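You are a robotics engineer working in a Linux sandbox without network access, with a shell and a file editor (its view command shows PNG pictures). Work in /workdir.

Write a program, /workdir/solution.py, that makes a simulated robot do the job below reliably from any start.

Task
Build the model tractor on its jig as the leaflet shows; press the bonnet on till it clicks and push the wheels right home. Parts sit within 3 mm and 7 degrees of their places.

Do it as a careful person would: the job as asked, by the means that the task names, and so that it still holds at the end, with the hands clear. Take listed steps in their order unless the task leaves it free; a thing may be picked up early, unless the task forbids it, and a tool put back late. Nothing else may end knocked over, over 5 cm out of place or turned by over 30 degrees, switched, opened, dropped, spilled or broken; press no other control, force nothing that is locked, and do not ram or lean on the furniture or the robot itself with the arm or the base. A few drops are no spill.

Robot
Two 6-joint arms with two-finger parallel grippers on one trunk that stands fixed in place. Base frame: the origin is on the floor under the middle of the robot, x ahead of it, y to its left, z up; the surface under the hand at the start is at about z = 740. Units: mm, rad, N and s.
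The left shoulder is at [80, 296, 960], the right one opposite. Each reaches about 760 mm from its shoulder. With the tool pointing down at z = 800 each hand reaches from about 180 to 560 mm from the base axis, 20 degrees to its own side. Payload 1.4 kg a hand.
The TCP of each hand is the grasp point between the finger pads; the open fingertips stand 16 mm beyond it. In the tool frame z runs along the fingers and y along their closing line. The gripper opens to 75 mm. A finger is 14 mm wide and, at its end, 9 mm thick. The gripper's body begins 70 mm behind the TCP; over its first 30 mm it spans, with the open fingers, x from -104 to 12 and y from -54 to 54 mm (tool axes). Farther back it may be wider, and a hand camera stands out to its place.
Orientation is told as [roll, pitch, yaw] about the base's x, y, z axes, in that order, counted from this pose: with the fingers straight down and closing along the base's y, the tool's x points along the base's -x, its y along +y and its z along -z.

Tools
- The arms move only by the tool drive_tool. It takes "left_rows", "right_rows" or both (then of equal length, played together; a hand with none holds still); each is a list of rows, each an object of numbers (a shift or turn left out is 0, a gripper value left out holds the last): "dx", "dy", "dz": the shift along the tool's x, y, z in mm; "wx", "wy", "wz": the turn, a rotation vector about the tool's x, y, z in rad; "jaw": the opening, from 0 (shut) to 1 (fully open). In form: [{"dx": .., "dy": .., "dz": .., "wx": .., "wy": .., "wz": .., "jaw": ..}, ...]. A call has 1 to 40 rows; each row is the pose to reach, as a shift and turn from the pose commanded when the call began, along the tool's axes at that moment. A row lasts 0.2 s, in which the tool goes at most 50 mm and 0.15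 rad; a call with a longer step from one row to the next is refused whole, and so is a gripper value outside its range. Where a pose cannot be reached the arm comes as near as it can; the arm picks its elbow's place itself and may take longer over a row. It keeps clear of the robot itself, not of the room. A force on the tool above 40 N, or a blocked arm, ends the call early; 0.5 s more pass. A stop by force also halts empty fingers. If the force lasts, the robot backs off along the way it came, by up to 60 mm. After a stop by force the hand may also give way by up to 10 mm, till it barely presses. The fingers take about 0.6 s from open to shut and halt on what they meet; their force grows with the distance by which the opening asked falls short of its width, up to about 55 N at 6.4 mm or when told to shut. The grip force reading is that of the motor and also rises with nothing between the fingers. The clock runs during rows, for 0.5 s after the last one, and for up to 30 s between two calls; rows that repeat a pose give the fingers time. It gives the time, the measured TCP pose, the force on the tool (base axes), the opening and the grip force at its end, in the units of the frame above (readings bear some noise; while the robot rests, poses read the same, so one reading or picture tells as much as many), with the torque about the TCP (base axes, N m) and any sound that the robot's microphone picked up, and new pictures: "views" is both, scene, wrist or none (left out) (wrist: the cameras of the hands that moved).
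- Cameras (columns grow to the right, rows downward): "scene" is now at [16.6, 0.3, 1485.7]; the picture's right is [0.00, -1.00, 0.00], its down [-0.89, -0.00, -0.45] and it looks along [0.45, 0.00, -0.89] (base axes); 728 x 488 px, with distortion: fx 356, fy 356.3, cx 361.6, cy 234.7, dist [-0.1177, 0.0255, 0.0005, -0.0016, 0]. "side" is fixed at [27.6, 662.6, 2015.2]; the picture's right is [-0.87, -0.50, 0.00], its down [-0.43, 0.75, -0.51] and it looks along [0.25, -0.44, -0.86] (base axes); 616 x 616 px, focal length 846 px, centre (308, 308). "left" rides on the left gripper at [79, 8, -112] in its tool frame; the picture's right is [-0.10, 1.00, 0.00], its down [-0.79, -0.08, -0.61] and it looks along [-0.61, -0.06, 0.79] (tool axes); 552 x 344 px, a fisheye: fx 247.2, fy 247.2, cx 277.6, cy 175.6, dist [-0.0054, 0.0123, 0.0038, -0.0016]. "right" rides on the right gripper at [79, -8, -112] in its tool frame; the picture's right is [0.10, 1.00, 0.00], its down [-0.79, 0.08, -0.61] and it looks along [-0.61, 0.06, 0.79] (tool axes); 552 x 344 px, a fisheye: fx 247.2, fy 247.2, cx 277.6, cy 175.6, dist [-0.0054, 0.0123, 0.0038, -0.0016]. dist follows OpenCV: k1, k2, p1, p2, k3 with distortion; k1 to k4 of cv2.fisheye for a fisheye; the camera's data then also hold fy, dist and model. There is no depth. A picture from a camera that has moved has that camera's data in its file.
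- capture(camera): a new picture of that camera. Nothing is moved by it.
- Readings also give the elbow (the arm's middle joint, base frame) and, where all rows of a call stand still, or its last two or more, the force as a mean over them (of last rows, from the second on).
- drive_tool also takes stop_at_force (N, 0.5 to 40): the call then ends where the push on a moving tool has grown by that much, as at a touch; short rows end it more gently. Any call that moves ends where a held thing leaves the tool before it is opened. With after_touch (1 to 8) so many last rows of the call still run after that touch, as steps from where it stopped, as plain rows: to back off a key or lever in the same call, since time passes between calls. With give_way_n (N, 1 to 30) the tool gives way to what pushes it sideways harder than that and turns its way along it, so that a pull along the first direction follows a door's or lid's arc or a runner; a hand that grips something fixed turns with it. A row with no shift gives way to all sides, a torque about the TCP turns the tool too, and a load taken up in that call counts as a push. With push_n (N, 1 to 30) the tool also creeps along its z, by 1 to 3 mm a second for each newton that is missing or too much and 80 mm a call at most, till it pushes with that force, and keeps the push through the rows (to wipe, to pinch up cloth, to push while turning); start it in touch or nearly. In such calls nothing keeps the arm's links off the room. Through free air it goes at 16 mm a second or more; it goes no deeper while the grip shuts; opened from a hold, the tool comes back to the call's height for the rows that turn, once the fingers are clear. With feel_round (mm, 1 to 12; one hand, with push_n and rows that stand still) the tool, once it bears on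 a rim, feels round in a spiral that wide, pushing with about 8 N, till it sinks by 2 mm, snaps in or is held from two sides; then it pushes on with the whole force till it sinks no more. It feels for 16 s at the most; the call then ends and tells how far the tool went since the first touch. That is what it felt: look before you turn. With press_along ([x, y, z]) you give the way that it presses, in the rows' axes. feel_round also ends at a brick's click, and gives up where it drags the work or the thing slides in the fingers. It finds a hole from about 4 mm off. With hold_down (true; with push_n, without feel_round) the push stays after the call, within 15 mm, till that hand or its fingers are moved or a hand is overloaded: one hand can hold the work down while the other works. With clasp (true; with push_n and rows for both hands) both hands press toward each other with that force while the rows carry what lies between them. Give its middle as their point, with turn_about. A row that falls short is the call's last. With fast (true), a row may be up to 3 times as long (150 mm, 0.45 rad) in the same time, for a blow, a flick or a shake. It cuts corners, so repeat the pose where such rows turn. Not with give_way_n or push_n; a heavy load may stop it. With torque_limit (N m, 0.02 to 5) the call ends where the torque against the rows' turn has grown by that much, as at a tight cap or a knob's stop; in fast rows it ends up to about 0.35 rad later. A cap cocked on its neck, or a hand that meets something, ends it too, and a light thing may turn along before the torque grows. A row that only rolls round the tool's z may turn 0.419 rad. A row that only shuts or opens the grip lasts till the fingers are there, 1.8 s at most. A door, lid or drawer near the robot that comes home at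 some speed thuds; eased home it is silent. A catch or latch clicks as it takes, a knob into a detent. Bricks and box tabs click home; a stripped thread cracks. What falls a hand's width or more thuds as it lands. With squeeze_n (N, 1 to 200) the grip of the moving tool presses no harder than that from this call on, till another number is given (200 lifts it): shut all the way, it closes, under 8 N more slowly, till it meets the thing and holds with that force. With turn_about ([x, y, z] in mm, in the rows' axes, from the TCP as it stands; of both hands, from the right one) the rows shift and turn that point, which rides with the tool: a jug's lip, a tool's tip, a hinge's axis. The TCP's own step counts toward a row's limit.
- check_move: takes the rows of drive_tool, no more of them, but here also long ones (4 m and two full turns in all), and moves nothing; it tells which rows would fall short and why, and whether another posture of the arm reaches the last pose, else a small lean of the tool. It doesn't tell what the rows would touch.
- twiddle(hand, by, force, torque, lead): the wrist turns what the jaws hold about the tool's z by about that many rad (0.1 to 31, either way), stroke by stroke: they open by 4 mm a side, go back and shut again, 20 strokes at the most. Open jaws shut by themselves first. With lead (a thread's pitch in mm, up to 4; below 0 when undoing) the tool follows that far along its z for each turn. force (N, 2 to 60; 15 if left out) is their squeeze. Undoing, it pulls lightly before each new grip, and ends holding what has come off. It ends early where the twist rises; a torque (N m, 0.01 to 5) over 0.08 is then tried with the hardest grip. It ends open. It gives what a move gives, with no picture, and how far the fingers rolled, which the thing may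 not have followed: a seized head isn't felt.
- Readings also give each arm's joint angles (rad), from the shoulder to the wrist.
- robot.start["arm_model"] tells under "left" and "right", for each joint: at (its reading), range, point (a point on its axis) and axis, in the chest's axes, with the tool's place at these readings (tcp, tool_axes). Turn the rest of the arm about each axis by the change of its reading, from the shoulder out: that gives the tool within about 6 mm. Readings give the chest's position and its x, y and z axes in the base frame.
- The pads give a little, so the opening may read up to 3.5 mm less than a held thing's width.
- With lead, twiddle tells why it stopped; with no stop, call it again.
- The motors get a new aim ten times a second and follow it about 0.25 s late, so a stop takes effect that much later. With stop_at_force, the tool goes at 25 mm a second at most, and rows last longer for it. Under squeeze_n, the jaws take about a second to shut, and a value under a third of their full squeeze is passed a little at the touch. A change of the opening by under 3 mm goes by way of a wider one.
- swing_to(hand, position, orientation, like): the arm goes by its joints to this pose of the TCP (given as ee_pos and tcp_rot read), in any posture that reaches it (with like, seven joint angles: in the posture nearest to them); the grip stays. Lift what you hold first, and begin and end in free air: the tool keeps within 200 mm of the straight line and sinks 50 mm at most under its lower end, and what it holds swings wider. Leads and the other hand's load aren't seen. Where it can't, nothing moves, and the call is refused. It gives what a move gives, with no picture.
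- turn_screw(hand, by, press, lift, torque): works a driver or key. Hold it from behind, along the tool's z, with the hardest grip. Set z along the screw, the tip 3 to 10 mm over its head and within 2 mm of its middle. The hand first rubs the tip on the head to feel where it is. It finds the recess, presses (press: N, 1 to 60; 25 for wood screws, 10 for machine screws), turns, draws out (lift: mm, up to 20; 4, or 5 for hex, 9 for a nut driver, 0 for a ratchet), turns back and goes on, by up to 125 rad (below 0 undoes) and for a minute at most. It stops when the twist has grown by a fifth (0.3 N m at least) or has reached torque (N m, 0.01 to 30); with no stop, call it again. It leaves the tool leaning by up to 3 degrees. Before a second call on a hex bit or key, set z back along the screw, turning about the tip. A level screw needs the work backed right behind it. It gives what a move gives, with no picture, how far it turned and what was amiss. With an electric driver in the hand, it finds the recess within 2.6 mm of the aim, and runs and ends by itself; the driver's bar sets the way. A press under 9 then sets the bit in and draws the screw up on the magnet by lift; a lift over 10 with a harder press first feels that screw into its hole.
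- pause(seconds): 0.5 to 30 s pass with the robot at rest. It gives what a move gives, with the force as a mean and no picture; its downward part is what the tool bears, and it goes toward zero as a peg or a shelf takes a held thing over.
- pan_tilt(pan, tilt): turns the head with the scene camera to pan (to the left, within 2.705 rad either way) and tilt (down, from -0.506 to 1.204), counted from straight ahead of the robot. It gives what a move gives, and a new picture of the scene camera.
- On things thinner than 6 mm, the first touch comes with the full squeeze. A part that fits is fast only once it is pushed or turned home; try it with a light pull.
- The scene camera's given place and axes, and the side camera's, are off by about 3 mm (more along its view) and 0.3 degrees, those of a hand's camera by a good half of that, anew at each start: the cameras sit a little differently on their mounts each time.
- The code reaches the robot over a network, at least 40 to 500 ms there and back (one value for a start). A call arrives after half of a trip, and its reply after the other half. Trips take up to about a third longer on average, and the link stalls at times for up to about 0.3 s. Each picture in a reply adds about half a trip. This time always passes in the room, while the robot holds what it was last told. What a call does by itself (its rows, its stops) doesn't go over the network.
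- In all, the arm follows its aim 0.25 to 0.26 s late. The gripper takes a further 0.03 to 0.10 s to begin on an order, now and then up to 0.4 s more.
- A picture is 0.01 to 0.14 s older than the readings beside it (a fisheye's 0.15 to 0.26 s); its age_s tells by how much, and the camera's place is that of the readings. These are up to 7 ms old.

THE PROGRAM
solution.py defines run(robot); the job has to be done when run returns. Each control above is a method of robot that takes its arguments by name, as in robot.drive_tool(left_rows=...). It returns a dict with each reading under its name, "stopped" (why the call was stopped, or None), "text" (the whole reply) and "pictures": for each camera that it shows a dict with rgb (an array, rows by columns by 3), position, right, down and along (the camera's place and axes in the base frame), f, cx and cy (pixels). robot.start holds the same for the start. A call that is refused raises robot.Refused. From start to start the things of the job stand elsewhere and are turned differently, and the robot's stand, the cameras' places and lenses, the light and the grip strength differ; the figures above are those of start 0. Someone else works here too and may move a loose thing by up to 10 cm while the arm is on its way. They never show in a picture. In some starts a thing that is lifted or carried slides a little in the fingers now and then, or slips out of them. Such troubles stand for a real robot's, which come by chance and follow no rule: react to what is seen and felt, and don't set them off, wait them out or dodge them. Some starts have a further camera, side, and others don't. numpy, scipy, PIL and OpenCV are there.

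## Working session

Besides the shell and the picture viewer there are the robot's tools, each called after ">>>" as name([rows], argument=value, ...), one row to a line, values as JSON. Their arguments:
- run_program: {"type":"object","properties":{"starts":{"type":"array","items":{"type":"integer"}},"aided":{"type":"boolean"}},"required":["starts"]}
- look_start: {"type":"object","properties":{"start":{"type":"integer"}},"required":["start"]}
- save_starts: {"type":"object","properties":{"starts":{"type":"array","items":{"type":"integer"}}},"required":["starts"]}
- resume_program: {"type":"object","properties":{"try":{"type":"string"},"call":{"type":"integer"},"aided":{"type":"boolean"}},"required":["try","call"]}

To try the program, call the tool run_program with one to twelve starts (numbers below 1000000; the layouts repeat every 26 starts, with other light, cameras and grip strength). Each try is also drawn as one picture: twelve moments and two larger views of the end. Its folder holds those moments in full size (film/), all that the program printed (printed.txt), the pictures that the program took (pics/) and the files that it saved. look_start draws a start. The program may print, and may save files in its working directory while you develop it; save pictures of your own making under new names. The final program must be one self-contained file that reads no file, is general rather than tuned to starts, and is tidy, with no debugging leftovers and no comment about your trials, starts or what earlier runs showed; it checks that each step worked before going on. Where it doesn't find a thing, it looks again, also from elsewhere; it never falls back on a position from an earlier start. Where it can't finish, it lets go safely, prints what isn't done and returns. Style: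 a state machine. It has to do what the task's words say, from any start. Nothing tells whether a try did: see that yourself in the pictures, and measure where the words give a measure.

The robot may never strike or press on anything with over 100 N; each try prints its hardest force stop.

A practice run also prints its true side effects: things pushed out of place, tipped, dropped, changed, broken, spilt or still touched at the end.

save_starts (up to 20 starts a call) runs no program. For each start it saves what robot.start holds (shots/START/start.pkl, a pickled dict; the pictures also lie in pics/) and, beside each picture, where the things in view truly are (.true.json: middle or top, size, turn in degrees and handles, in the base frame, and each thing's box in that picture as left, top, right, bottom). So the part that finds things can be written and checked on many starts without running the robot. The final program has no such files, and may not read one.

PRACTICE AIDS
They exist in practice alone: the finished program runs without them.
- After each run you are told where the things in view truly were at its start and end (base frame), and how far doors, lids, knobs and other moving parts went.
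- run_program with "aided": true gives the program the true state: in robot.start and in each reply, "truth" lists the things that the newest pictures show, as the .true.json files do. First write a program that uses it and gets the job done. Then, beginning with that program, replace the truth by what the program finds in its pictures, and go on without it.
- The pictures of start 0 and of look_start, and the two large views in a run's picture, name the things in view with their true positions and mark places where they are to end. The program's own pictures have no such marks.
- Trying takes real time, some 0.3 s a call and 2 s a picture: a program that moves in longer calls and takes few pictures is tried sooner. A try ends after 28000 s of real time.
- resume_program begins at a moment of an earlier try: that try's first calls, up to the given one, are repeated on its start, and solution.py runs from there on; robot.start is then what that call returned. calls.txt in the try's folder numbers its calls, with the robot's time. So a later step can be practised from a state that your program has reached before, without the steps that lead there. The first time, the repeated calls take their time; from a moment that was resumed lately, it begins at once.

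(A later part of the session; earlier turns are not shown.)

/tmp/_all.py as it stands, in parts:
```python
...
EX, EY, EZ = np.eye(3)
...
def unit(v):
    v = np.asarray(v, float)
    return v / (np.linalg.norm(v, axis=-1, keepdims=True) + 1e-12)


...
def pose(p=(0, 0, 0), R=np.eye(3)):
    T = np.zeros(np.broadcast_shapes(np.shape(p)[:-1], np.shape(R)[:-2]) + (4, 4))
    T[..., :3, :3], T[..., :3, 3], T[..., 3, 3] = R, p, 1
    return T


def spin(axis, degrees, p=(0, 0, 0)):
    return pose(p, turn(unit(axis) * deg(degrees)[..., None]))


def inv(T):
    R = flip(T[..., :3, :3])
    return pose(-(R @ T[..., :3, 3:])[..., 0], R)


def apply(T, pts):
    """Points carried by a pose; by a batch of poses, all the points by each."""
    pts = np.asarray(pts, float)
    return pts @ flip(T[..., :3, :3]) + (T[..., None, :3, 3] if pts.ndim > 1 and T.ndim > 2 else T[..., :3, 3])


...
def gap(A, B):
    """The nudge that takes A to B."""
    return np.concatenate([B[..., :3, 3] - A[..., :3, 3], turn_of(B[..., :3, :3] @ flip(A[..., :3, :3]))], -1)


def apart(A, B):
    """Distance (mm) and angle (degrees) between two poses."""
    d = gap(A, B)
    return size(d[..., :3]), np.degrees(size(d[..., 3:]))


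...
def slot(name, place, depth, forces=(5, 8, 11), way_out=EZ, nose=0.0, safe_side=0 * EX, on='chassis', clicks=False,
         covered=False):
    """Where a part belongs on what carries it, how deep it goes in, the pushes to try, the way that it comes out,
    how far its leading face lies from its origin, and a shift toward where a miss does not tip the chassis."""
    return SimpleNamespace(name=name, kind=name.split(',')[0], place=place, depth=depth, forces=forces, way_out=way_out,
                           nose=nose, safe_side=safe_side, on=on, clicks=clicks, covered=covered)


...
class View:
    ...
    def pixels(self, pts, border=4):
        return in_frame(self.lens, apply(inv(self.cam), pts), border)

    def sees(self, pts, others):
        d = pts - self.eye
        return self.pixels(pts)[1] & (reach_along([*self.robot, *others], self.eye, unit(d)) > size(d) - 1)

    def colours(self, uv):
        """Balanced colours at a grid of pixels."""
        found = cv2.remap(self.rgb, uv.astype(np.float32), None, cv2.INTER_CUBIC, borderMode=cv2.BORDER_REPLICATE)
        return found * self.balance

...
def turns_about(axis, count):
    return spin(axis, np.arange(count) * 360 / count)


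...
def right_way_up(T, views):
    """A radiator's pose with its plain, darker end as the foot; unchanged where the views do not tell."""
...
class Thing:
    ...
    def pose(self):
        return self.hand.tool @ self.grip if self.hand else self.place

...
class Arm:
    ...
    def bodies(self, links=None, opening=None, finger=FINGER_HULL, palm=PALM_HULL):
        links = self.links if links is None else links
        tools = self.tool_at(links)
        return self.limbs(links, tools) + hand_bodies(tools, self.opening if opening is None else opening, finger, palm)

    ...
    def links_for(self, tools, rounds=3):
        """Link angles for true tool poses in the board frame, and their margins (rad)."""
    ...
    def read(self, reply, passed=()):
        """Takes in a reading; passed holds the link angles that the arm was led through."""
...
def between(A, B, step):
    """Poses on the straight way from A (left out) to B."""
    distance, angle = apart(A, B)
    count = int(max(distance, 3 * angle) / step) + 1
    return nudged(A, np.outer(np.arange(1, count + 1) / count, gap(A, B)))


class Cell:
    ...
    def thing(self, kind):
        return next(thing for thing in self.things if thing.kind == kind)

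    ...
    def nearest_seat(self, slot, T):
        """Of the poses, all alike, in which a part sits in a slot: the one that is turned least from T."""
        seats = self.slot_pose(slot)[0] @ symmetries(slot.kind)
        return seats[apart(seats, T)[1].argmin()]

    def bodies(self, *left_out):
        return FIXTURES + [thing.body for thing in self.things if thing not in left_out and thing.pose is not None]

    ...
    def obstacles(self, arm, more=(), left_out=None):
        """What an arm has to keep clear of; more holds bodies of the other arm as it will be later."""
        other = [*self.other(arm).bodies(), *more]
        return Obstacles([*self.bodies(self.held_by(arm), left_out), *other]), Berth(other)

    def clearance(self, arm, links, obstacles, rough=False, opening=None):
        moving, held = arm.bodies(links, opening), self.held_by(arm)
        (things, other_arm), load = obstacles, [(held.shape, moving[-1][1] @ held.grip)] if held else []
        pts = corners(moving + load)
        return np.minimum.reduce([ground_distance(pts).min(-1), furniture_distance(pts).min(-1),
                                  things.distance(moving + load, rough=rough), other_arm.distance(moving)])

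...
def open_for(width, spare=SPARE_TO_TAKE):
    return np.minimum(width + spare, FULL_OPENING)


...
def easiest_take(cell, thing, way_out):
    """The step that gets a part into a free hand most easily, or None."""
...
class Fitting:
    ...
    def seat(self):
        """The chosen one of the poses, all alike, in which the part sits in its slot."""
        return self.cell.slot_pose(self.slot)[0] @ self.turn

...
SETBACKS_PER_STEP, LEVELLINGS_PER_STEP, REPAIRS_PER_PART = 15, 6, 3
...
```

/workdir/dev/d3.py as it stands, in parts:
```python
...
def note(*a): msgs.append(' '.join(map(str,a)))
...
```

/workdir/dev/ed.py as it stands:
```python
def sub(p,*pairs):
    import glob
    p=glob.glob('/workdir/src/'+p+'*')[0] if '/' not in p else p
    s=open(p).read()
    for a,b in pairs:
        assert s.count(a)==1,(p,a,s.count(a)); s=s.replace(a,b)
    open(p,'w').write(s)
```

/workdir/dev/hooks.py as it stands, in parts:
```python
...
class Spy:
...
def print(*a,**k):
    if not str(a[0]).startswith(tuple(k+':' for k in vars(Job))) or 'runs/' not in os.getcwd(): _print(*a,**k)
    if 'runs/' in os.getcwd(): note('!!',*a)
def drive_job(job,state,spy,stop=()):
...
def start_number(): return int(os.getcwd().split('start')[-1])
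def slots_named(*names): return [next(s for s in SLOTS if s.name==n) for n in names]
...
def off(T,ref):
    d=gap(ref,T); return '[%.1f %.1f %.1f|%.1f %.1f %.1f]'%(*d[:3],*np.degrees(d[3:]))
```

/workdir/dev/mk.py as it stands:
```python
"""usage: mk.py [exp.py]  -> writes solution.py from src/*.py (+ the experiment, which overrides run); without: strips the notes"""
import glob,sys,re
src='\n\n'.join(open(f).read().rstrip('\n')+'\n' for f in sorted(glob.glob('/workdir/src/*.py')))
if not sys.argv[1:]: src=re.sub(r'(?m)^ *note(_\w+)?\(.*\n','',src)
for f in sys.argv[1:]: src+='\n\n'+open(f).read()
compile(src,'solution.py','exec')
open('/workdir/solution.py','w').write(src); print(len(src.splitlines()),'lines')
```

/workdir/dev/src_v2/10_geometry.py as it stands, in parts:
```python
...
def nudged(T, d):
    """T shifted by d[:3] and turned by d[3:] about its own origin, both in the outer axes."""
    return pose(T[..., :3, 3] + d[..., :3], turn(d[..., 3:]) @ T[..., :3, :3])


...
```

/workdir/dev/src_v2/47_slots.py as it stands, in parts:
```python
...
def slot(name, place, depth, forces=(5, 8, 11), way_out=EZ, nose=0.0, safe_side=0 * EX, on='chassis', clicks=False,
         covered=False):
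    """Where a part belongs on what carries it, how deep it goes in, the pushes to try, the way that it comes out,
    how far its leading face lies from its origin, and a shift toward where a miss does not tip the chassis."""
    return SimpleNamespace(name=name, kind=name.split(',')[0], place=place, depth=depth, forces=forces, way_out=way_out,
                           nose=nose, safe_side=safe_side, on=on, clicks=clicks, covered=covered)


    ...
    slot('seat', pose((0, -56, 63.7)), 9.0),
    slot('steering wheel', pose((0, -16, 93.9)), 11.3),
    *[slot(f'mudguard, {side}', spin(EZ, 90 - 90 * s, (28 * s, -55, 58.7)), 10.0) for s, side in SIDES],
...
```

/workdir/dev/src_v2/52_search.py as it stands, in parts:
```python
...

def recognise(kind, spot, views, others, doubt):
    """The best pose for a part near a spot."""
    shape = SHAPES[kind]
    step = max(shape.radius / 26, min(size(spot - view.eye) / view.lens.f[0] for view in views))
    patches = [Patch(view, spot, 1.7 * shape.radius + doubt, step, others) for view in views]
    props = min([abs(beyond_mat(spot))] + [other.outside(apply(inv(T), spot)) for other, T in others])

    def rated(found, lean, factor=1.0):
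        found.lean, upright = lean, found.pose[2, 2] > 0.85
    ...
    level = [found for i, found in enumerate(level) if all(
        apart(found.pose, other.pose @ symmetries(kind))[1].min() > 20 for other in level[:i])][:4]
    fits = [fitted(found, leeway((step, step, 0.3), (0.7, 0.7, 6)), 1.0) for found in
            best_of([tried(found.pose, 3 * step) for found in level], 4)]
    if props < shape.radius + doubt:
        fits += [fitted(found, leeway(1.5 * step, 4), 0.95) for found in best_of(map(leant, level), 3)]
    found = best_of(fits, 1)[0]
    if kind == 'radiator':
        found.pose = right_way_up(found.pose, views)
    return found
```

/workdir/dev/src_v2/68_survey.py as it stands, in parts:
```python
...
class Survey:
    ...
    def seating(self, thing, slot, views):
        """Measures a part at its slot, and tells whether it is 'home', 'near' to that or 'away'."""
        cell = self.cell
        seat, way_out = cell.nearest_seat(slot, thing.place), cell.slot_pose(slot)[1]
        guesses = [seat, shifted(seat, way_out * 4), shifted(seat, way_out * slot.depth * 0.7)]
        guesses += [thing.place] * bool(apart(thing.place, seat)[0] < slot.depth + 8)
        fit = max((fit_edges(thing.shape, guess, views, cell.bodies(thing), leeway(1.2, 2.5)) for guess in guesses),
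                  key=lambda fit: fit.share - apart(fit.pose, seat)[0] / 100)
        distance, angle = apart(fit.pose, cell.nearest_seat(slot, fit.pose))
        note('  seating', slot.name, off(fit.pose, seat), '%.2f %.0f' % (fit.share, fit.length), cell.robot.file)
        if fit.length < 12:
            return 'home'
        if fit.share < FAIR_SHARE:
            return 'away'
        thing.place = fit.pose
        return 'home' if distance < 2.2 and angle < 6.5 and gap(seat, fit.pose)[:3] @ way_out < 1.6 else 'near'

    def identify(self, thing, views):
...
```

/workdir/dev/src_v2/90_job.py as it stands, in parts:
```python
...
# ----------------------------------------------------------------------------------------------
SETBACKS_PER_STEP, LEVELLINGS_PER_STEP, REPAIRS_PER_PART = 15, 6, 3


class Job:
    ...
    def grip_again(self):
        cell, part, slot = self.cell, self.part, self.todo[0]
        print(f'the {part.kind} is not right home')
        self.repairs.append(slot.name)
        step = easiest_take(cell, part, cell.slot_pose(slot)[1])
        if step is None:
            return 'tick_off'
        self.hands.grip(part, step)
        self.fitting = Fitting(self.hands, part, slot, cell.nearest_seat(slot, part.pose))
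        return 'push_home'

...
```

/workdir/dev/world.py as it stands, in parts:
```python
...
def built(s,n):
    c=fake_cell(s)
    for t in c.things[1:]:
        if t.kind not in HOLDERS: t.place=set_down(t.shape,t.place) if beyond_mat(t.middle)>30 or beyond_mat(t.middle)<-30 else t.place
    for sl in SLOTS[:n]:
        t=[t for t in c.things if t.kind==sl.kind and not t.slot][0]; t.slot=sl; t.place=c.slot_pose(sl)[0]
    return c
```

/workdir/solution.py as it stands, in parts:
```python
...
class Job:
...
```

```bash
cd /workdir && python3 - <<'E'
exec(open('/workdir/dev/ed.py').read())
sub('52_',('''def recognise(kind, spot, views, others, doubt):''','''def by_its_spokes(T, views, others):
    """A steering wheel's pose, turned about its axis to where its thin spokes stand out; unchanged if they do not."""
    turned, ridges = T @ turns_about(EZ, 360), 0
    pts = apply(turned, [(0, -radius, 9.9) for radius in (8.5, 10, 11.5, 12.7)])
    for view in views:
        tones = np.sqrt(view.colours(view.pixels(pts)[0]) + 25)
        before, after = (tones - np.roll(tones, degrees, 0) for degrees in (-15, 15))
        weights = view.sees(pts.reshape(-1, 3), others) * (unit(view.eye - T[:3, 3]) @ T[:3, 2]) ** 2
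        ridges += np.sqrt(np.maximum((before * after).sum(-1), 0)).ravel() * weights
    ridges = ndimage.gaussian_filter1d(ridges.reshape(3, 120, -1).sum((0, 2)), 2, mode='wrap')
    best = ridges.argmax()
    return turned[best] if np.roll(ridges, -best)[15:-15].max() < 0.65 * ridges[best] else T


def recognise(kind, spot, views, others, doubt):'''),
('''        found.pose = right_way_up(found.pose, views)
''','''        found.pose = right_way_up(found.pose, views)
    elif kind == 'steering wheel':
        found.pose = by_its_spokes(found.pose, views, others)
'''))
sub('68_',('''        distance, angle = apart(fit.pose, cell.nearest_seat(slot, fit.pose))
        note('  seating', slot.name, off(fit.pose, seat),''','''        if thing.kind == 'steering wheel':
            fit.pose = by_its_spokes(fit.pose, views, cell.bodies(thing))
        distance, angle = apart(fit.pose, cell.nearest_seat(slot, fit.pose))
        note('  seating', slot.name, off(fit.pose, cell.nearest_seat(slot, fit.pose)),'''),
('''        return 'home' if distance < 2.2 and angle < 6.5 and gap(seat, fit.pose)[:3] @ way_out < 1.6 else 'near'
''','''        proud = gap(seat, fit.pose)[:3] @ way_out
        return 'home' if distance < 2.2 and angle < slot.play and proud < 1.6 else 'near'
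'''))
sub('47_',('''         covered=False):''','''         covered=False, play=6.5):'''),
('''    how far its leading face lies from its origin, and a shift toward where a miss does not tip the chassis."""''','''    how far its leading face lies from its origin, a shift toward where a miss does not tip the chassis,
    and by how many degrees it may seem to sit turned."""'''),
('''clicks=clicks, covered=covered)''','''clicks=clicks, covered=covered, play=play)'''),
('''pose((0, -16, 93.9)), 11.3),''','''pose((0, -16, 93.9)), 11.3, play=5.2),'''))
E
cat > dev/f10.py <<'E'
exec(open('/workdir/dev/world.py').read())
globals()['note']=lambda *a:0
for s in (0,1,2,3,6,7,8,10,11,15,18,19,21):
    c=built(s,12); t=c.thing('steering wheel'); seat=t.place; row=[]
    for a in (-50,-22,-8,8,22,50):
        t.place=seat@spin(EZ,a); st=easiest_take(c,t,EZ)
        if st is None: row.append('none'); continue
        tool=st.place@st.grasp; end=seat@inv(t.place)@tool
        links,m=st.arm.links_for(between(tool,end,6)); ob=c.obstacles(st.arm,left_out=t)
        room=c.clearance(st.arm,links,ob,False,open_for(st.width,8))
        row.append('%s z%.2f room %.0f m%.2f'%(st.arm.side[0],tool[2,2],room.min(),m.min()))
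    print(s,' | '.join(row),flush=True)
E
OMP_NUM_THREADS=1 timeout 550 python3 -u dev/f10.py | cut -c1-200
```

```text
0 r z-0.64 room -0 m-0.29 | r z-0.64 room 5 m0.49 | r z-0.64 room 5 m0.49 | r z-0.64 room 4 m0.67 | r z-0.64 room 4 m0.58 | r z-0.64 room -0 m0.59
1 r z-0.64 room -5 m-4.93 | r z-0.64 room 5 m0.36 | r z-0.64 room 5 m0.36 | r z-0.64 room 4 m0.60 | r z-0.64 room 4 m0.48 | r z-0.64 room -0 m0.50
2 r z-0.64 room -0 m-0.13 | r z-0.64 room 5 m0.54 | r z-0.64 room 5 m0.54 | r z-0.64 room 4 m0.73 | r z-0.64 room 4 m0.63 | r z-0.64 room -0 m0.64
3 r z-0.64 room -0 m-0.08 | r z-0.64 room 5 m0.67 | r z-0.64 room 5 m0.67 | r z-0.64 room 5 m0.76 | r z-0.64 room 5 m0.72 | r z-0.64 room -0 m0.58
6 r z-0.64 room -6 m-11.01 | r z-0.64 room 5 m0.21 | r z-0.64 room 5 m0.21 | r z-0.64 room 5 m0.47 | r z-0.64 room 5 m0.35 | r z-0.64 room -0 m0.37
7 r z-0.64 room -0 m-0.26 | r z-0.64 room 5 m0.41 | r z-0.64 room 5 m0.41 | r z-0.64 room 4 m0.75 | r z-0.64 room 4 m0.66 | r z-0.64 room -0 m0.68
8 r z-0.64 room -0 m0.18 | r z-0.64 room 5 m0.63 | r z-0.64 room 5 m0.63 | r z-0.64 room 5 m0.78 | r z-0.64 room 5 m0.70 | r z-0.64 room -0 m0.71
10 r z-0.64 room -5 m-2.83 | r z-0.64 room 5 m0.40 | r z-0.64 room 5 m0.40 | r z-0.64 room 5 m0.64 | r z-0.64 room 5 m0.51 | r z-0.64 room -0 m0.53
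11 r z-0.64 room -0 m0.15 | r z-0.64 room 5 m0.56 | r z-0.64 room 5 m0.56 | r z-0.64 room 4 m0.71 | r z-0.64 room 4 m0.63 | r z-0.64 room -0 m0.64
15 r z-0.64 room -5 m-7.64 | r z-0.64 room 5 m0.31 | r z-0.64 room 5 m0.31 | r z-0.64 room 4 m0.55 | r z-0.64 room 4 m0.43 | r z-0.64 room -0 m0.45
18 r z-0.64 room -6 m-15.80 | r z-0.64 room 5 m-0.09 | r z-0.64 room 8 m0.30 | r z-0.64 room 5 m0.39 | r z-0.64 room 1 m0.40 | r z-0.64 room -0 m0.26
19 r z-0.64 room -0 m-0.13 | r z-0.64 room 5 m0.56 | r z-0.64 room 5 m0.56 | r z-0.64 room 5 m0.76 | r z-0.64 room 5 m0.66 | r z-0.64 room -0 m0.67
21 r z-0.64 room -0 m0.06 | r z-0.64 room 5 m0.67 | r z-0.64 room 5 m0.67 | r z-0.64 room 5 m0.84 | r z-0.64 room 5 m0.75 | r z-0.64 room -0 m0.70
```

```bash
cd /workdir && python3 - <<'E'
exec(open('/workdir/dev/ed.py').read())
sub('90_',('''        self.fitting = Fitting(self.hands, part, slot, cell.nearest_seat(slot, part.pose))
''','''        seat = cell.nearest_seat(slot, part.pose)
        left_over = max(0, 1 - TURN_PER_REPAIR / max(apart(seat, part.pose)[1], 1))
        self.fitting = Fitting(self.hands, part, slot, nudged(seat, gap(seat, part.pose) * np.repeat((0, left_over), 3)))
'''),
('''SETBACKS_PER_STEP, LEVELLINGS_PER_STEP, REPAIRS_PER_PART = 15, 6, 3
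''','''SETBACKS_PER_STEP, LEVELLINGS_PER_STEP, REPAIRS_PER_PART = 15, 6, 4
TURN_PER_REPAIR = 22.0  # degrees; the hand has no room for more between the parts
'''))
E
sed -n 60,110p dev/hooks.py; grep -n "def gap" -A12 src/10_geometry.py; grep -n "REPAIRS_PER_PART" src/*
```

```text
def show(T,ref=None):
    d=gap(np.eye(4),T if ref is None else inv(ref)@T); return '(%.1f %.1f %.1f|%.1f %.1f %.1f)'%(*d[:3],*np.degrees(d[3:]))
def first(text): return ' | '.join(l for l in text.split('\n') if not l.startswith(('left_','right_','t:','chest','head')) and 'joints allow a turn' not in l)
_print=print
def note(*a):
    with open('log.txt','a') if 'runs/' in os.getcwd() else open('/dev/stdout','a') as f: _print(*a,file=f)
def print(*a,**k):
    if not str(a[0]).startswith(tuple(k+':' for k in vars(Job))) or 'runs/' not in os.getcwd(): _print(*a,**k)
    if 'runs/' in os.getcwd(): note('!!',*a)
def drive_job(job,state,spy,stop=()):
    while state and state not in stop:
        t0=time.process_time(); w0=time.time(); snap(state,(job,state),spy); c0=spy.count
        name=job.todo[0].name if job.todo else ''
        if state not in('plan',): note(f'[{c0}] {state} {name}')
        new=job.advance(state)
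        if state=='tick_off' and spy.truth: tell_fit(job,name)
        if state in('set_up',) or time.process_time()-t0>20: note(f'    ({state}: cpu {time.process_time()-t0:.0f} real {time.time()-w0:.0f})')
        state=new
    snap('end',(job,state),spy)
def start_number(): return int(os.getcwd().split('start')[-1])
def slots_named(*names): return [next(s for s in SLOTS if s.name==n) for n in names]
def tell_truth(job,kind=None):
    job.cell.robot.capture(camera='scene')
    for t in job.cell.robot.truth or []:
        k=NAMES.get(t['name'])
        if k and (kind is None or k in kind): note('   truth',k,np.array(t['centre'])-job.cell.board[:3,3],t['yaw'],t.get('tilt'))
def tell_fit(job,name):
    T={}
    for t in job.cell.robot.truth: T.setdefault(NAMES.get(t['name']),[]).append(t)
    if 'chassis' in T: c=T['chassis'][0]; note('   truth chassis',c['centre'],c['yaw'],c.get('tilt'))
SHARES=''
def note_shares(a,b):
    global SHARES; SHARES='%.2f %.2f'%(a,b)
def off(T,ref):
    d=gap(ref,T); return '[%.1f %.1f %.1f|%.1f %.1f %.1f]'%(*d[:3],*np.degrees(d[3:]))
62:def gap(A, B):
63-    """The nudge that takes A to B."""
64-    return np.concatenate([B[..., :3, 3] - A[..., :3, 3], turn_of(B[..., :3, :3] @ flip(A[..., :3, :3]))], -1)
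65-
66-
67-def apart(A, B):
68-    """Distance (mm) and angle (degrees) between two poses."""
69-    d = gap(A, B)
70-    return size(d[..., :3]), np.degrees(size(d[..., 3:]))
71-
72-
73-def rigid(T):
74-    """The same pose, rid of rounding errors in its axes."""
src/90_job.py:4:SETBACKS_PER_STEP, LEVELLINGS_PER_STEP, REPAIRS_PER_PART = 15, 6, 4
src/90_job.py:36:        if self.repairs.count(thing.slot.name) >= REPAIRS_PER_PART:
src/90_job.py:156:        return 'tick_off' if verdict == 'home' or self.repairs.count(slot.name) >= REPAIRS_PER_PART else 'grip_again'
```

```bash
cd /workdir && python3 - <<'E'
exec(open('/workdir/dev/ed.py').read())
sub('90_',('''        seat = cell.nearest_seat(slot, part.pose)
        left_over = max(0, 1 - TURN_PER_REPAIR / max(apart(seat, part.pose)[1], 1))
        self.fitting = Fitting(self.hands, part, slot, nudged(seat, gap(seat, part.pose) * np.repeat((0, left_over), 3)))
''','''        seat = turned_toward(part.pose, cell.nearest_seat(slot, part.pose), TURN_PER_REPAIR)
        self.fitting = Fitting(self.hands, part, slot, seat)
'''))
sub('10_',('''def rigid(T):''','''def turned_toward(A, B, degrees):
    """The pose at B's place that is turned from A toward B by so many degrees at most."""
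    share = degrees / max(apart(A, B)[1], degrees)
    return nudged(A, gap(A, B) * np.repeat((1, share), 3))


def rigid(T):'''))
E
cat > dev/x_spin.py <<'E'
def run(robot):
    spy=Spy(robot); job=Job(spy); sl=slots_named('steering wheel')[0]; place=sl.place
    sl.place=place@spin(EZ,(-45,-20,-12,9,18,35)[start_number()%6])
    inspect=Job.inspect
    def straight(self): sl.place=place; return inspect(self)
    Job.inspect=straight
    drive_job(job,'set_up',spy)
E
python3 dev/mk.py dev/hooks.py dev/x_spin.py && python3 -m py_compile solution.py
```

```text
3186 lines
```

>>> run_program(starts=[322,323,324,325,326,327,328,329,330,331,332,333], aided=true)

```text
start 322: the program ran to its end; ended at 1688 s after 837 calls; force stops 0; side effects: none; picture: runs/048_start322/film.png
truly, at the start (base frame, mm): engine block middle [302.0, -42.0, 751.0], turned -71.0 degrees; radiator middle [315.0, 181.0, 760.0], turned -32.0 degrees; exhaust stack middle [525.0, 110.0, 776.0], turned -90.0 degrees; steering wheel middle [410.0, 327.0, 746.0], turned 25.0 degrees; tractor seat middle [494.0, 182.0, 769.0], turned -108.0 degrees; mudguard middle [568.0, -54.0, 759.0], turned -104.0 degrees; big rear wheel middle [390.0, -240.0, 791.0], turned -90.0 degrees; small front wheel middle [605.0, -185.0, 774.0], turned -90.0 degrees; mudguard middle [504.0, -200.0, 759.0], turned 166.0 degrees; big rear wheel middle [490.0, -300.0, 791.0], turned -90.0 degrees; small front wheel middle [605.0, -280.0, 774.0], turned -90.0 degrees; bonnet middle [410.0, 158.0, 766.0], turned -55.0 degrees; tractor chassis middle [470.0, -50.0, 816.0], turned -90.0 degrees; tractor kit board middle [505.0, -50.0, 769.0], turned -90.0 degrees
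truly, at the end (base frame, mm): engine block middle [471.0, -9.0, 811.0], turned 90.0 degrees; radiator middle [471.0, 31.0, 816.0], turned -90.0 degrees; exhaust stack middle [472.0, 12.0, 870.0], turned -58.0 degrees; steering wheel middle [471.0, -66.0, 850.0], turned -90.0 degrees; tractor seat middle [471.0, -106.0, 833.0], turned -90.0 degrees; mudguard middle [434.0, -105.0, 829.0], turned 90.0 degrees; big rear wheel middle [424.0, -105.0, 800.0], turned -90.0 degrees; small front wheel middle [511.0, 20.0, 782.0], turned -90.0 degrees; mudguard middle [507.0, -105.0, 829.0], turned -90.0 degrees; big rear wheel middle [518.0, -105.0, 800.0], turned -90.0 degrees; small front wheel middle [430.0, 20.0, 782.0], turned -90.0 degrees; bonnet middle [471.0, -5.0, 838.0], turned -90.0 degrees
the steering wheel is not right home
the tractor is built

start 323: the program ran to its end; ended at 1250 s after 717 calls; force stops 0; side effects: none; picture: runs/048_start323/film.png
truly, at the start (base frame, mm): engine block middle [253.0, 255.0, 765.0], turned -34.0 degrees; radiator middle [342.0, 443.0, 760.0], turned -31.0 degrees; exhaust stack middle [425.0, 260.0, 776.0], turned -90.0 degrees; steering wheel middle [474.0, 367.0, 756.0], turned -38.0 degrees; tractor seat middle [539.0, 350.0, 769.0], turned -156.0 degrees; mudguard middle [479.0, 151.0, 759.0], turned -164.0 degrees; big rear wheel middle [290.0, -90.0, 791.0], turned -90.0 degrees; small front wheel middle [505.0, -35.0, 774.0], turned -90.0 degrees; mudguard middle [230.0, 103.0, 756.0], turned -108.0 degrees; big rear wheel middle [390.0, -150.0, 791.0], turned -90.0 degrees; small front wheel middle [505.0, -130.0, 774.0], turned -90.0 degrees; bonnet middle [345.0, 346.0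, 766.0], turned -74.0 degrees; tractor chassis middle [370.0, 100.0, 816.0], turned -90.0 degrees; tractor kit board middle [405.0, 100.0, 769.0], turned -90.0 degrees
truly, at the end (base frame, mm): engine block middle [370.0, 140.0, 811.0], turned -90.0 degrees; radiator middle [370.0, 181.0, 816.0], turned -90.0 degrees; exhaust stack middle [370.0, 162.0, 870.0], turned 50.0 degrees; steering wheel middle [370.0, 85.0, 850.0], turned 150.0 degrees; tractor seat middle [371.0, 44.0, 833.0], turned -90.0 degrees; mudguard middle [407.0, 46.0, 829.0], turned -90.0 degrees; big rear wheel middle [324.0, 45.0, 800.0], turned -90.0 degrees; small front wheel middle [411.0, 171.0, 782.0], turned -90.0 degrees; mudguard middle [334.0, 45.0, 829.0], turned 90.0 degrees; big rear wheel middle [418.0, 46.0, 800.0], turned 91.0 degrees; small front wheel middle [329.0, 170.0, 782.0], turned -102.0 degrees; bonnet middle [370.0, 145.0, 838.0], turned -90.0 degrees; tractor chassis middle [370.0, 100.0, 816.0], turned -90.0 degrees
the steering wheel is not right home
the steering wheel is not right home
the tractor is built

start 324: the program ran to its end; ended at 1630 s after 893 calls; force stops 0; side effects: none; picture: runs/048_start324/film.png
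truly, at the start (base frame, mm): engine block middle [496.0, 246.0, 765.0], turned 114.0 degrees; radiator middle [392.0, 350.0, 752.0], turned 17.0 degrees; exhaust stack middle [475.0, 160.0, 776.0], turned -90.0 degrees; steering wheel middle [452.0, 379.0, 746.0], turned 19.0 degrees; tractor seat middle [609.0, 234.0, 769.0], turned 81.0 degrees; mudguard middle [311.0, 249.0, 759.0], turned 92.0 degrees; big rear wheel middle [340.0, -190.0, 791.0], turned -90.0 degrees; small front wheel middle [555.0, -135.0, 774.0], turned -90.0 degrees; mudguard middle [497.0, -135.0, 759.0], turned -167.0 degrees; big rear wheel middle [440.0, -250.0, 791.0], turned -90.0 degrees; small front wheel middle [555.0, -230.0, 774.0], turned -90.0 degrees; bonnet middle [414.0, 230.0, 766.0], turned 34.0 degrees
truly, at the end (base frame, mm): engine block middle [421.0, 40.0, 811.0], turned 90.0 degrees; radiator middle [420.0, 81.0, 816.0], turned 90.0 degrees; exhaust stack middle [419.0, 62.0, 870.0], turned -124.0 degrees; steering wheel middle [421.0, -17.0, 850.0], turned 150.0 degrees; tractor seat middle [421.0, -57.0, 833.0], turned -90.0 degrees; mudguard middle [457.0, -55.0, 829.0], turned -90.0 degrees; big rear wheel middle [374.0, -56.0, 800.0], turned -90.0 degrees; small front wheel middle [380.0, 69.0, 782.0], turned -90.0 degrees; mudguard middle [384.0, -55.0, 829.0], turned 90.0 degrees; big rear wheel middle [468.0, -55.0, 800.0], turned -90.0 degrees; small front wheel middle [461.0, 70.0, 782.0], turned -90.0 degrees; bonnet middle [420.0, 45.0, 838.0], turned -90.0 degrees
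the steering wheel is not right home
the tractor is built

start 325: the program ran to its end; ended at 1727 s after 951 calls; force stops 0; side effects: none; picture: runs/048_start325/film.png
truly, at the start (base frame, mm): engine block middle [479.0, 328.0, 761.0], turned 59.0 degrees; radiator middle [349.0, 183.0, 770.0], turned 176.0 degrees; exhaust stack middle [525.0, 160.0, 776.0], turned -90.0 degrees; steering wheel middle [573.0, 176.0, 756.0], turned 20.0 degrees; tractor seat middle [565.0, 119.0, 769.0], turned 150.0 degrees; mudguard middle [348.0, 7.0, 759.0], turned 113.0 degrees; big rear wheel middle [390.0, -190.0, 791.0], turned -90.0 degrees; small front wheel middle [605.0, -135.0, 774.0], turned -90.0 degrees; mudguard middle [563.0, 323.0, 757.0], turned -78.0 degrees; big rear wheel middle [490.0, -250.0, 791.0], turned -90.0 degrees; small front wheel middle [605.0, -230.0, 774.0], turned -90.0 degrees; bonnet middle [472.0, 157.0, 766.0], turned 107.0 degrees
truly, at the end (base frame, mm): engine block middle [470.0, 41.0, 811.0], turned -90.0 degrees; radiator middle [470.0, 82.0, 816.0], turned 90.0 degrees; exhaust stack middle [471.0, 63.0, 870.0], turned -97.0 degrees; steering wheel middle [470.0, -15.0, 850.0], turned -91.0 degrees; tractor seat middle [471.0, -56.0, 833.0], turned -90.0 degrees; mudguard middle [434.0, -55.0, 829.0], turned 90.0 degrees; big rear wheel middle [423.0, -55.0, 800.0], turned -90.0 degrees; small front wheel middle [511.0, 71.0, 782.0], turned -90.0 degrees; mudguard middle [507.0, -55.0, 829.0], turned -90.0 degrees; big rear wheel middle [517.0, -54.0, 800.0], turned -90.0 degrees; small front wheel middle [429.0, 70.0, 782.0], turned -90.0 degrees; bonnet middle [470.0, 46.0, 838.0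], turned -90.0 degrees
the steering wheel is not right home
the tractor is built

start 326: the program ran to its end; ended at 1345 s after 750 calls; force stops 0; side effects: none; picture: runs/048_start326/film.png
truly, at the start (base frame, mm): engine block middle [504.0, 332.0, 761.0], turned 127.0 degrees; radiator middle [408.0, 248.0, 770.0], turned 177.0 degrees; exhaust stack middle [475.0, 160.0, 776.0], turned -90.0 degrees; steering wheel middle [530.0, 246.0, 756.0], turned -151.0 degrees; tractor seat middle [393.0, 335.0, 759.0], turned -148.0 degrees; mudguard middle [531.0, 169.0, 759.0], turned 12.0 degrees; big rear wheel middle [340.0, -190.0, 791.0], turned -90.0 degrees; small front wheel middle [555.0, -135.0, 774.0], turned -90.0 degrees; mudguard middle [307.0, 95.0, 759.0], turned 120.0 degrees; big rear wheel middle [440.0, -250.0, 791.0], turned -90.0 degrees; small front wheel middle [555.0, -230.0, 774.0], turned -90.0 degrees; bonnet middle [394.0, 165.0, 766.0], turned 25.0 degrees; tractor chassis middle [420.0, 0.0, 816.0], turned -90.0 degrees; tractor kit board middle [455.0, 0.0, 769.0], turned -90.0 degrees
truly, at the end (base frame, mm): engine block middle [421.0, 40.0, 811.0], turned 90.0 degrees; radiator middle [420.0, 81.0, 816.0], turned 90.0 degrees; exhaust stack middle [419.0, 62.0, 870.0], turned -178.0 degrees; steering wheel middle [421.0, -16.0, 850.0], turned 150.0 degrees; tractor seat middle [421.0, -57.0, 833.0], turned -90.0 degrees; mudguard middle [384.0, -56.0, 829.0], turned 90.0 degrees; big rear wheel middle [374.0, -55.0, 800.0], turned -90.0 degrees; small front wheel middle [461.0, 70.0, 782.0], turned -90.0 degrees; mudguard middle [458.0, -55.0, 829.0], turned -90.0 degrees; big rear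 wheel middle [468.0, -55.0, 800.0], turned 90.0 degrees; small front wheel middle [380.0, 70.0, 782.0], turned -90.0 degrees; bonnet middle [420.0, 45.0, 838.0], turned -89.0 degrees
the steering wheel is not right home
the tractor is built

start 327: the program ran to its end; ended at 1375 s after 714 calls; force stops 0; side effects: none; picture: runs/048_start327/film.png
truly, at the start (base frame, mm): engine block middle [328.0, 305.0, 755.0], turned 91.0 degrees; radiator middle [522.0, 346.0, 770.0], turned -35.0 degrees; exhaust stack middle [525.0, 210.0, 776.0], turned -90.0 degrees; steering wheel middle [476.0, 368.0, 747.0], turned 164.0 degrees; tractor seat middle [571.0, 290.0, 769.0], turned -178.0 degrees; mudguard middle [593.0, 102.0, 759.0], turned 88.0 degrees; big rear wheel middle [390.0, -140.0, 791.0], turned -90.0 degrees; small front wheel middle [605.0, -85.0, 774.0], turned -90.0 degrees; mudguard middle [526.0, -91.0, 759.0], turned 42.0 degrees; big rear wheel middle [490.0, -200.0, 791.0], turned -90.0 degrees; small front wheel middle [605.0, -180.0, 774.0], turned -90.0 degrees; bonnet middle [455.0, 256.0, 766.0], turned -90.0 degrees
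truly, at the end (base frame, mm): engine block middle [471.0, 90.0, 811.0], turned 90.0 degrees; radiator middle [470.0, 131.0, 816.0], turned -90.0 degrees; exhaust stack middle [471.0, 112.0, 870.0], turned -134.0 degrees; steering wheel middle [471.0, 34.0, 850.0], turned 150.0 degrees; tractor seat middle [471.0, -7.0, 833.0], turned -90.0 degrees; mudguard middle [434.0, -5.0, 829.0], turned 90.0 degrees; big rear wheel middle [424.0, -5.0, 800.0], turned -90.0 degrees; small front wheel middle [511.0, 120.0, 782.0], turned -90.0 degrees; mudguard middle [508.0, -5.0, 829.0], turned -90.0 degrees; big rear wheel middle [518.0, -5.0, 800.0], turned -90.0 degrees; small front wheel middle [429.0, 120.0, 782.0], turned -90.0 degrees; bonnet middle [470.0, 95.0, 838.0], turned -89.0 degrees
the steering wheel is not right home
the tractor is built

start 328: the program ran to its end; ended at 1410 s after 781 calls; force stops 0; side effects: none; picture: runs/048_start328/film.png
truly, at the start (base frame, mm): engine block middle [314.0, 93.0, 751.0], turned 93.0 degrees; radiator middle [401.0, 291.0, 770.0], turned 135.0 degrees; exhaust stack middle [525.0, 160.0, 776.0], turned -90.0 degrees; steering wheel middle [512.0, 298.0, 756.0], turned -128.0 degrees; tractor seat middle [432.0, 363.0, 759.0], turned 109.0 degrees; mudguard middle [500.0, -149.0, 759.0], turned 165.0 degrees; big rear wheel middle [390.0, -190.0, 791.0], turned -90.0 degrees; small front wheel middle [605.0, -135.0, 774.0], turned -90.0 degrees; mudguard middle [353.0, -8.0, 759.0], turned 0.0 degrees; big rear wheel middle [490.0, -250.0, 791.0], turned -90.0 degrees; small front wheel middle [605.0, -230.0, 774.0], turned -90.0 degrees; bonnet middle [455.0, 206.0, 766.0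], turned -90.0 degrees; tractor chassis middle [470.0, 0.0, 816.0], turned -90.0 degrees; tractor kit board middle [505.0, 0.0, 769.0], turned -90.0 degrees
truly, at the end (base frame, mm): engine block middle [471.0, 40.0, 811.0], turned -90.0 degrees; radiator middle [470.0, 81.0, 816.0], turned 90.0 degrees; exhaust stack middle [471.0, 62.0, 870.0], turned 31.0 degrees; steering wheel middle [471.0, -15.0, 850.0], turned 150.0 degrees; tractor seat middle [471.0, -56.0, 833.0], turned -90.0 degrees; mudguard middle [434.0, -55.0, 829.0], turned 90.0 degrees; big rear wheel middle [424.0, -55.0, 800.0], turned -90.0 degrees; small front wheel middle [511.0, 71.0, 782.0], turned -90.0 degrees; mudguard middle [508.0, -54.0, 829.0], turned -90.0 degrees; big rear wheel middle [518.0, -54.0, 800.0], turned -90.0 degrees; small front wheel middle [429.0, 70.0, 782.0], turned -90.0 degrees; bonnet middle [470.0, 45.0, 838.0], turned -90.0 degrees
the steering wheel is not right home
the tractor is built

start 329: the program ran to its end; ended at 1474 s after 808 calls; force stops 0; side effects: none; picture: runs/048_start329/film.png
truly, at the start (base frame, mm): engine block middle [354.0, 124.0, 765.0], turned -1.0 degrees; radiator middle [388.0, 287.0, 770.0], turned -73.0 degrees; exhaust stack middle [525.0, 260.0, 776.0], turned -90.0 degrees; steering wheel middle [548.0, 420.0, 747.0], turned -176.0 degrees; tractor seat middle [373.0, 404.0, 769.0], turned 86.0 degrees; mudguard middle [631.0, 139.0, 759.0], turned 176.0 degrees; big rear wheel middle [390.0, -90.0, 791.0], turned -90.0 degrees; small front wheel middle [605.0, -35.0, 774.0], turned -90.0 degrees; mudguard middle [542.0, -184.0, 759.0], turned -143.0 degrees; big rear wheel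 middle [490.0, -150.0, 791.0], turned -90.0 degrees; small front wheel middle [605.0, -130.0, 774.0], turned -90.0 degrees; bonnet middle [455.0, 306.0, 766.0], turned -90.0 degrees; tractor chassis middle [470.0, 100.0, 816.0], turned -90.0 degrees; tractor kit board middle [505.0, 100.0, 769.0], turned -90.0 degrees
truly, at the end (base frame, mm): engine block middle [471.0, 141.0, 811.0], turned -90.0 degrees; radiator middle [470.0, 181.0, 816.0], turned -90.0 degrees; exhaust stack middle [469.0, 162.0, 870.0], turned 78.0 degrees; steering wheel middle [470.0, 85.0, 850.0], turned 151.0 degrees; tractor seat middle [471.0, 44.0, 833.0], turned -90.0 degrees; mudguard middle [507.0, 45.0, 829.0], turned -90.0 degrees; big rear wheel middle [423.0, 45.0, 800.0], turned -87.0 degrees; small front wheel middle [511.0, 170.0, 782.0], turned 90.0 degrees; mudguard middle [434.0, 45.0, 829.0], turned 90.0 degrees; big rear wheel middle [518.0, 45.0, 800.0], turned -90.0 degrees; small front wheel middle [430.0, 170.0, 782.0], turned -90.0 degrees; bonnet middle [470.0, 145.0, 838.0], turned -90.0 degrees
the steering wheel is not right home
the tractor is built

start 330: the program ran to its end; ended at 2220 s after 1108 calls; force stops 0; side effects: none; picture: runs/048_start330/film.png
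truly, at the start (base frame, mm): engine block middle [396.0, 139.0, 765.0], turned 112.0 degrees; radiator middle [381.0, 222.0, 760.0], turned 138.0 degrees; exhaust stack middle [575.0, 210.0, 776.0], turned -90.0 degrees; steering wheel middle [565.0, 327.0, 756.0], turned 83.0 degrees; tractor seat middle [489.0, 351.0, 769.0], turned -26.0 degrees; mudguard middle [683.0, 255.0, 759.0], turned -74.0 degrees; big rear wheel middle [440.0, -140.0, 791.0], turned -90.0 degrees; small front wheel middle [655.0, -85.0, 774.0], turned -90.0 degrees; mudguard middle [408.0, 32.0, 759.0], turned 122.0 degrees; big rear wheel middle [540.0, -200.0, 791.0], turned -90.0 degrees; small front wheel middle [655.0, -180.0, 774.0], turned -90.0 degrees; bonnet middle [505.0, 256.0, 766.0], turned -90.0 degrees
truly, at the end (base frame, mm): engine block middle [516.0, 91.0, 811.0], turned 90.0 degrees; radiator middle [517.0, 132.0, 816.0], turned 90.0 degrees; exhaust stack middle [518.0, 113.0, 870.0], turned -100.0 degrees; steering wheel middle [517.0, 36.0, 850.0], turned 40.0 degrees; tractor seat middle [517.0, -5.0, 833.0], turned -90.0 degrees; mudguard middle [480.0, -4.0, 829.0], turned 90.0 degrees; big rear wheel middle [469.0, -4.0, 800.0], turned 90.0 degrees; small front wheel middle [557.0, 121.0, 782.0], turned -90.0 degrees; mudguard middle [553.0, -4.0, 829.0], turned -90.0 degrees; big rear wheel middle [564.0, -4.0, 800.0], turned -90.0 degrees; small front wheel middle [475.0, 121.0, 782.0], turned -90.0 degrees; bonnet middle [517.0, 96.0, 838.0], turned -90.0 degrees
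the bonnet is not right home
the chassis does not sit on its jig
the chassis does not sit on its jig
the front wheel is not right home
the front wheel is not right home
the steering wheel is not right home
the steering wheel is not right home
the steering wheel is not right home
the rear wheel is not right home
not done: steering wheel

start 331: the program ran to its end; ended at 1601 s after 851 calls; force stops 0; side effects: none; picture: runs/048_start331/film.png
truly, at the start (base frame, mm): engine block middle [299.0, 189.0, 765.0], turned 159.0 degrees; radiator middle [333.0, 20.0, 770.0], turned -16.0 degrees; exhaust stack middle [475.0, 110.0, 776.0], turned -90.0 degrees; steering wheel middle [513.0, 190.0, 756.0], turned 12.0 degrees; tractor seat middle [266.0, -11.0, 759.0], turned 146.0 degrees; mudguard middle [499.0, -222.0, 759.0], turned -155.0 degrees; big rear wheel middle [340.0, -240.0, 791.0], turned -90.0 degrees; small front wheel middle [555.0, -185.0, 774.0], turned -90.0 degrees; mudguard middle [539.0, 3.0, 759.0], turned -166.0 degrees; big rear wheel middle [440.0, -300.0, 791.0], turned -90.0 degrees; small front wheel middle [555.0, -280.0, 774.0], turned -90.0 degrees; bonnet middle [405.0, 156.0, 766.0], turned -90.0 degrees
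truly, at the end (base frame, mm): engine block middle [420.0, -11.0, 811.0], turned 90.0 degrees; radiator middle [420.0, 30.0, 816.0], turned -90.0 degrees; exhaust stack middle [421.0, 12.0, 870.0], turned 35.0 degrees; steering wheel middle [421.0, -66.0, 850.0], turned -90.0 degrees; tractor seat middle [421.0, -106.0, 833.0], turned -90.0 degrees; mudguard middle [457.0, -105.0, 829.0], turned -90.0 degrees; big rear wheel middle [374.0, -106.0, 800.0], turned -90.0 degrees; small front wheel middle [379.0, 19.0, 782.0], turned 90.0 degrees; mudguard middle [384.0, -105.0, 829.0], turned 90.0 degrees; big rear wheel middle [468.0, -105.0, 800.0], turned -90.0 degrees; small front wheel middle [461.0, 20.0, 782.0], turned -90.0 degrees; bonnet middle [420.0, -5.0, 838.0], turned -90.0 degrees; tractor chassis middle [420.0, -50.0, 816.0], turned -90.0 degrees
the steering wheel is not right home
the tractor is built

start 332: the program ran to its end; ended at 1518 s after 765 calls; force stops 0; side effects: none; picture: runs/048_start332/film.png
truly, at the start (base frame, mm): engine block middle [209.0, 17.0, 751.0], turned -77.0 degrees; radiator middle [455.0, 476.0, 760.0], turned 40.0 degrees; exhaust stack middle [425.0, 260.0, 776.0], turned -90.0 degrees; steering wheel middle [512.0, 439.0, 746.0], turned -112.0 degrees; tractor seat middle [263.0, 301.0, 769.0], turned 98.0 degrees; mudguard middle [571.0, -68.0, 758.0], turned 95.0 degrees; big rear wheel middle [290.0, -90.0, 791.0], turned -90.0 degrees; small front wheel middle [505.0, -35.0, 774.0], turned -90.0 degrees; mudguard middle [449.0, -54.0, 759.0], turned -20.0 degrees; big rear wheel middle [390.0, -150.0, 791.0], turned -90.0 degrees; small front wheel middle [505.0, -130.0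, 774.0], turned -90.0 degrees; bonnet middle [347.0, 367.0, 766.0], turned -81.0 degrees; tractor chassis middle [370.0, 100.0, 816.0], turned -90.0 degrees; tractor kit board middle [405.0, 100.0, 769.0], turned -90.0 degrees
truly, at the end (base frame, mm): engine block middle [370.0, 140.0, 811.0], turned 90.0 degrees; radiator middle [370.0, 181.0, 816.0], turned -90.0 degrees; exhaust stack middle [369.0, 162.0, 870.0], turned -101.0 degrees; steering wheel middle [370.0, 84.0, 850.0], turned 31.0 degrees; tractor seat middle [371.0, 44.0, 833.0], turned -90.0 degrees; mudguard middle [334.0, 45.0, 829.0], turned 90.0 degrees; big rear wheel middle [324.0, 44.0, 800.0], turned -90.0 degrees; small front wheel middle [411.0, 170.0, 782.0], turned 90.0 degrees; mudguard middle [407.0, 45.0, 829.0], turned -90.0 degrees; big rear wheel middle [418.0, 45.0, 800.0], turned -89.0 degrees; small front wheel middle [329.0, 169.0, 782.0], turned -90.0 degrees; bonnet middle [370.0, 145.0, 838.0], turned -89.0 degrees; tractor chassis middle [370.0, 100.0, 816.0], turned -90.0 degrees
the steering wheel is not right home
the tractor is built

start 333: the program ran to its end; ended at 1566 s after 792 calls; force stops 0; side effects: none; picture: runs/048_start333/film.png
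truly, at the start (base frame, mm): engine block middle [462.0, 203.0, 765.0], turned -102.0 degrees; radiator middle [561.0, 271.0, 770.0], turned -141.0 degrees; exhaust stack middle [425.0, 160.0, 776.0], turned -90.0 degrees; steering wheel middle [392.0, 285.0, 756.0], turned -90.0 degrees; tractor seat middle [552.0, 89.0, 769.0], turned -74.0 degrees; mudguard middle [238.0, 296.0, 757.0], turned -91.0 degrees; big rear wheel middle [290.0, -190.0, 791.0], turned -90.0 degrees; small front wheel middle [505.0, -135.0, 774.0], turned -90.0 degrees; mudguard middle [490.0, 25.0, 759.0], turned -43.0 degrees; big rear wheel middle [390.0, -250.0, 791.0], turned -90.0 degrees; small front wheel middle [505.0, -230.0, 774.0], turned -90.0 degrees; bonnet middle [340.0, 178.0, 766.0], turned 17.0 degrees; tractor chassis middle [370.0, 0.0, 816.0], turned -90.0 degrees; tractor kit board middle [405.0, 0.0, 769.0], turned -90.0 degrees; tractor leaflet middle [703.0, -3.0, 873.0], turned -88.0 degrees
truly, at the end (base frame, mm): engine block middle [370.0, 40.0, 811.0], turned 90.0 degrees; radiator middle [369.0, 81.0, 816.0], turned 91.0 degrees; exhaust stack middle [369.0, 62.0, 870.0], turned 50.0 degrees; steering wheel middle [371.0, -16.0, 850.0], turned -90.0 degrees; tractor seat middle [370.0, -56.0, 833.0], turned -90.0 degrees; mudguard middle [334.0, -56.0, 829.0], turned 91.0 degrees; big rear wheel middle [324.0, -56.0, 800.0], turned -90.0 degrees; small front wheel middle [410.0, 70.0, 782.0], turned -89.0 degrees; mudguard middle [407.0, -55.0, 829.0], turned -89.0 degrees; big rear wheel middle [418.0, -55.0, 800.0], turned -89.0 degrees; small front wheel middle [329.0, 69.0, 782.0], turned 91.0 degrees; bonnet middle [370.0, 45.0, 838.0],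 turned -89.0 degrees
the steering wheel is not right home
the tractor is built
```

```bash
cd /workdir; for f in runs/048_*/log.txt; do echo "$f: $(grep '^!!' $f | grep -v 'steering wheel is not right\|tractor is built' | cut -c4-70 | tr '\n' ';')"; done; grep -n "seating steering" runs/048_start330/log.txt; grep -n "board\|^!!" runs/048_start330/log.txt | cut -c1-120 | head -70
```

```text
runs/048_start322/log.txt: examine: the radiator is not where it seemed to be;take: the engine is not in the hand as it should be;
runs/048_start323/log.txt: 
runs/048_start324/log.txt: push_home: the chassis is not where it was;push_home: the chassis is not where it was;push_home: the chassis is not where it was;
runs/048_start325/log.txt: enter: the left arm cannot go that way;push_home: the left arm cannot go that way;take: the left hand does not get to its place;push_home: the chassis is not where it was;
runs/048_start326/log.txt: push_home: the chassis is not where it was;
runs/048_start327/log.txt: 
runs/048_start328/log.txt: enter: the left hand is at the end of its reach;
runs/048_start329/log.txt: examine: the mudguard is not where it seemed to be;push_home: the chassis is not where it was;
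runs/048_start330/log.txt: the bonnet is not right home;enter: the steering wheel does not go in;enter: the mudguard does not go in;the chassis does not sit on its jig;the chassis does not sit on its jig;the front wheel is not right home;the front wheel is not right home;grip_again: the right hand does not get to its place;the rear wheel is not right home;not done: steering wheel;
runs/048_start331/log.txt: hand_over: the right hand does not get to its place;push_home: the chassis is not where it was;
runs/048_start332/log.txt: push_home: the chassis is not where it was;
runs/048_start333/log.txt: take: the seat is not where it was;hand_over: the right hand has not got the seat as meant;
209:  seating steering wheel [-0.6 0.3 0.8|0.3 1.5 3.3] 0.57 276 pics/471_right.png
507:  seating steering wheel [-0.6 -0.2 0.7|-1.7 2.7 -45.9] 0.60 517 pics/1046_left.png
510:  seating steering wheel [-0.3 -0.4 0.6|-1.1 1.1 -44.6] 0.65 477 pics/1052_left.png
520:  seating steering wheel [-0.2 -0.3 0.3|-1.3 1.3 -44.6] 0.55 489 pics/1073_right.png
534:  seating steering wheel [0.0 0.4 0.4|-1.2 2.1 -22.2] 0.57 181 pics/1089_right.png
537:  seating steering wheel [-0.5 -0.2 0.5|-0.5 1.9 -24.0] 0.52 417 pics/1095_right.png
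552:  seating steering wheel [0.4 0.5 0.2|-1.7 1.4 7.5] 0.55 182 pics/1113_right.png
555:  seating steering wheel [-0.2 0.3 0.3|-1.3 1.3 9.5] 0.50 490 pics/1120_right.png
569:  seating steering wheel [-0.4 0.3 0.7|-0.3 2.0 11.5] 0.61 487 pics/1132_right.png
596:  seating steering wheel [0.0 0.2 0.5|-0.4 1.4 8.6] 0.61 595 pics/1168_left.png
2:  board [-0.  0.] 0.00
12:  board [-0.  0.] 0.01
37:  board [-0.1  0. ] 0.01
63:  board [-0.1  0. ] -0.00
93:!! the bonnet is not right home
107:  board [-0.2  0. ] 0.03
132:  board [-0.3 -0. ] 0.03
157:  board [-0.1  0.1] 0.02
195:!! enter: the steering wheel does not go in
198:  board [-0.2  0.1] 0.02
213:  board [-0.2  0.1] 0.01
246:  board [-0.1  0.2] -0.01
264:!! enter: the mudguard does not go in
271:!! the chassis does not sit on its jig
282:!! the chassis does not sit on its jig
294:  board [ 4.1 -1. ] 0.36
322:  board [0. 0.] 0.00
375:!! the front wheel is not right home
393:!! the front wheel is not right home
407:  board [-0.1  0. ] -0.02
438:  board [0.1 0.1] 0.01
468:  board [-0.3  0. ] -0.03
512:!! the steering wheel is not right home
516:!! grip_again: the right hand does not get to its place
522:!! the steering wheel is not right home
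539:!! the steering wheel is not right home
574:!! the rear wheel is not right home
599:!! not done: steering wheel
```

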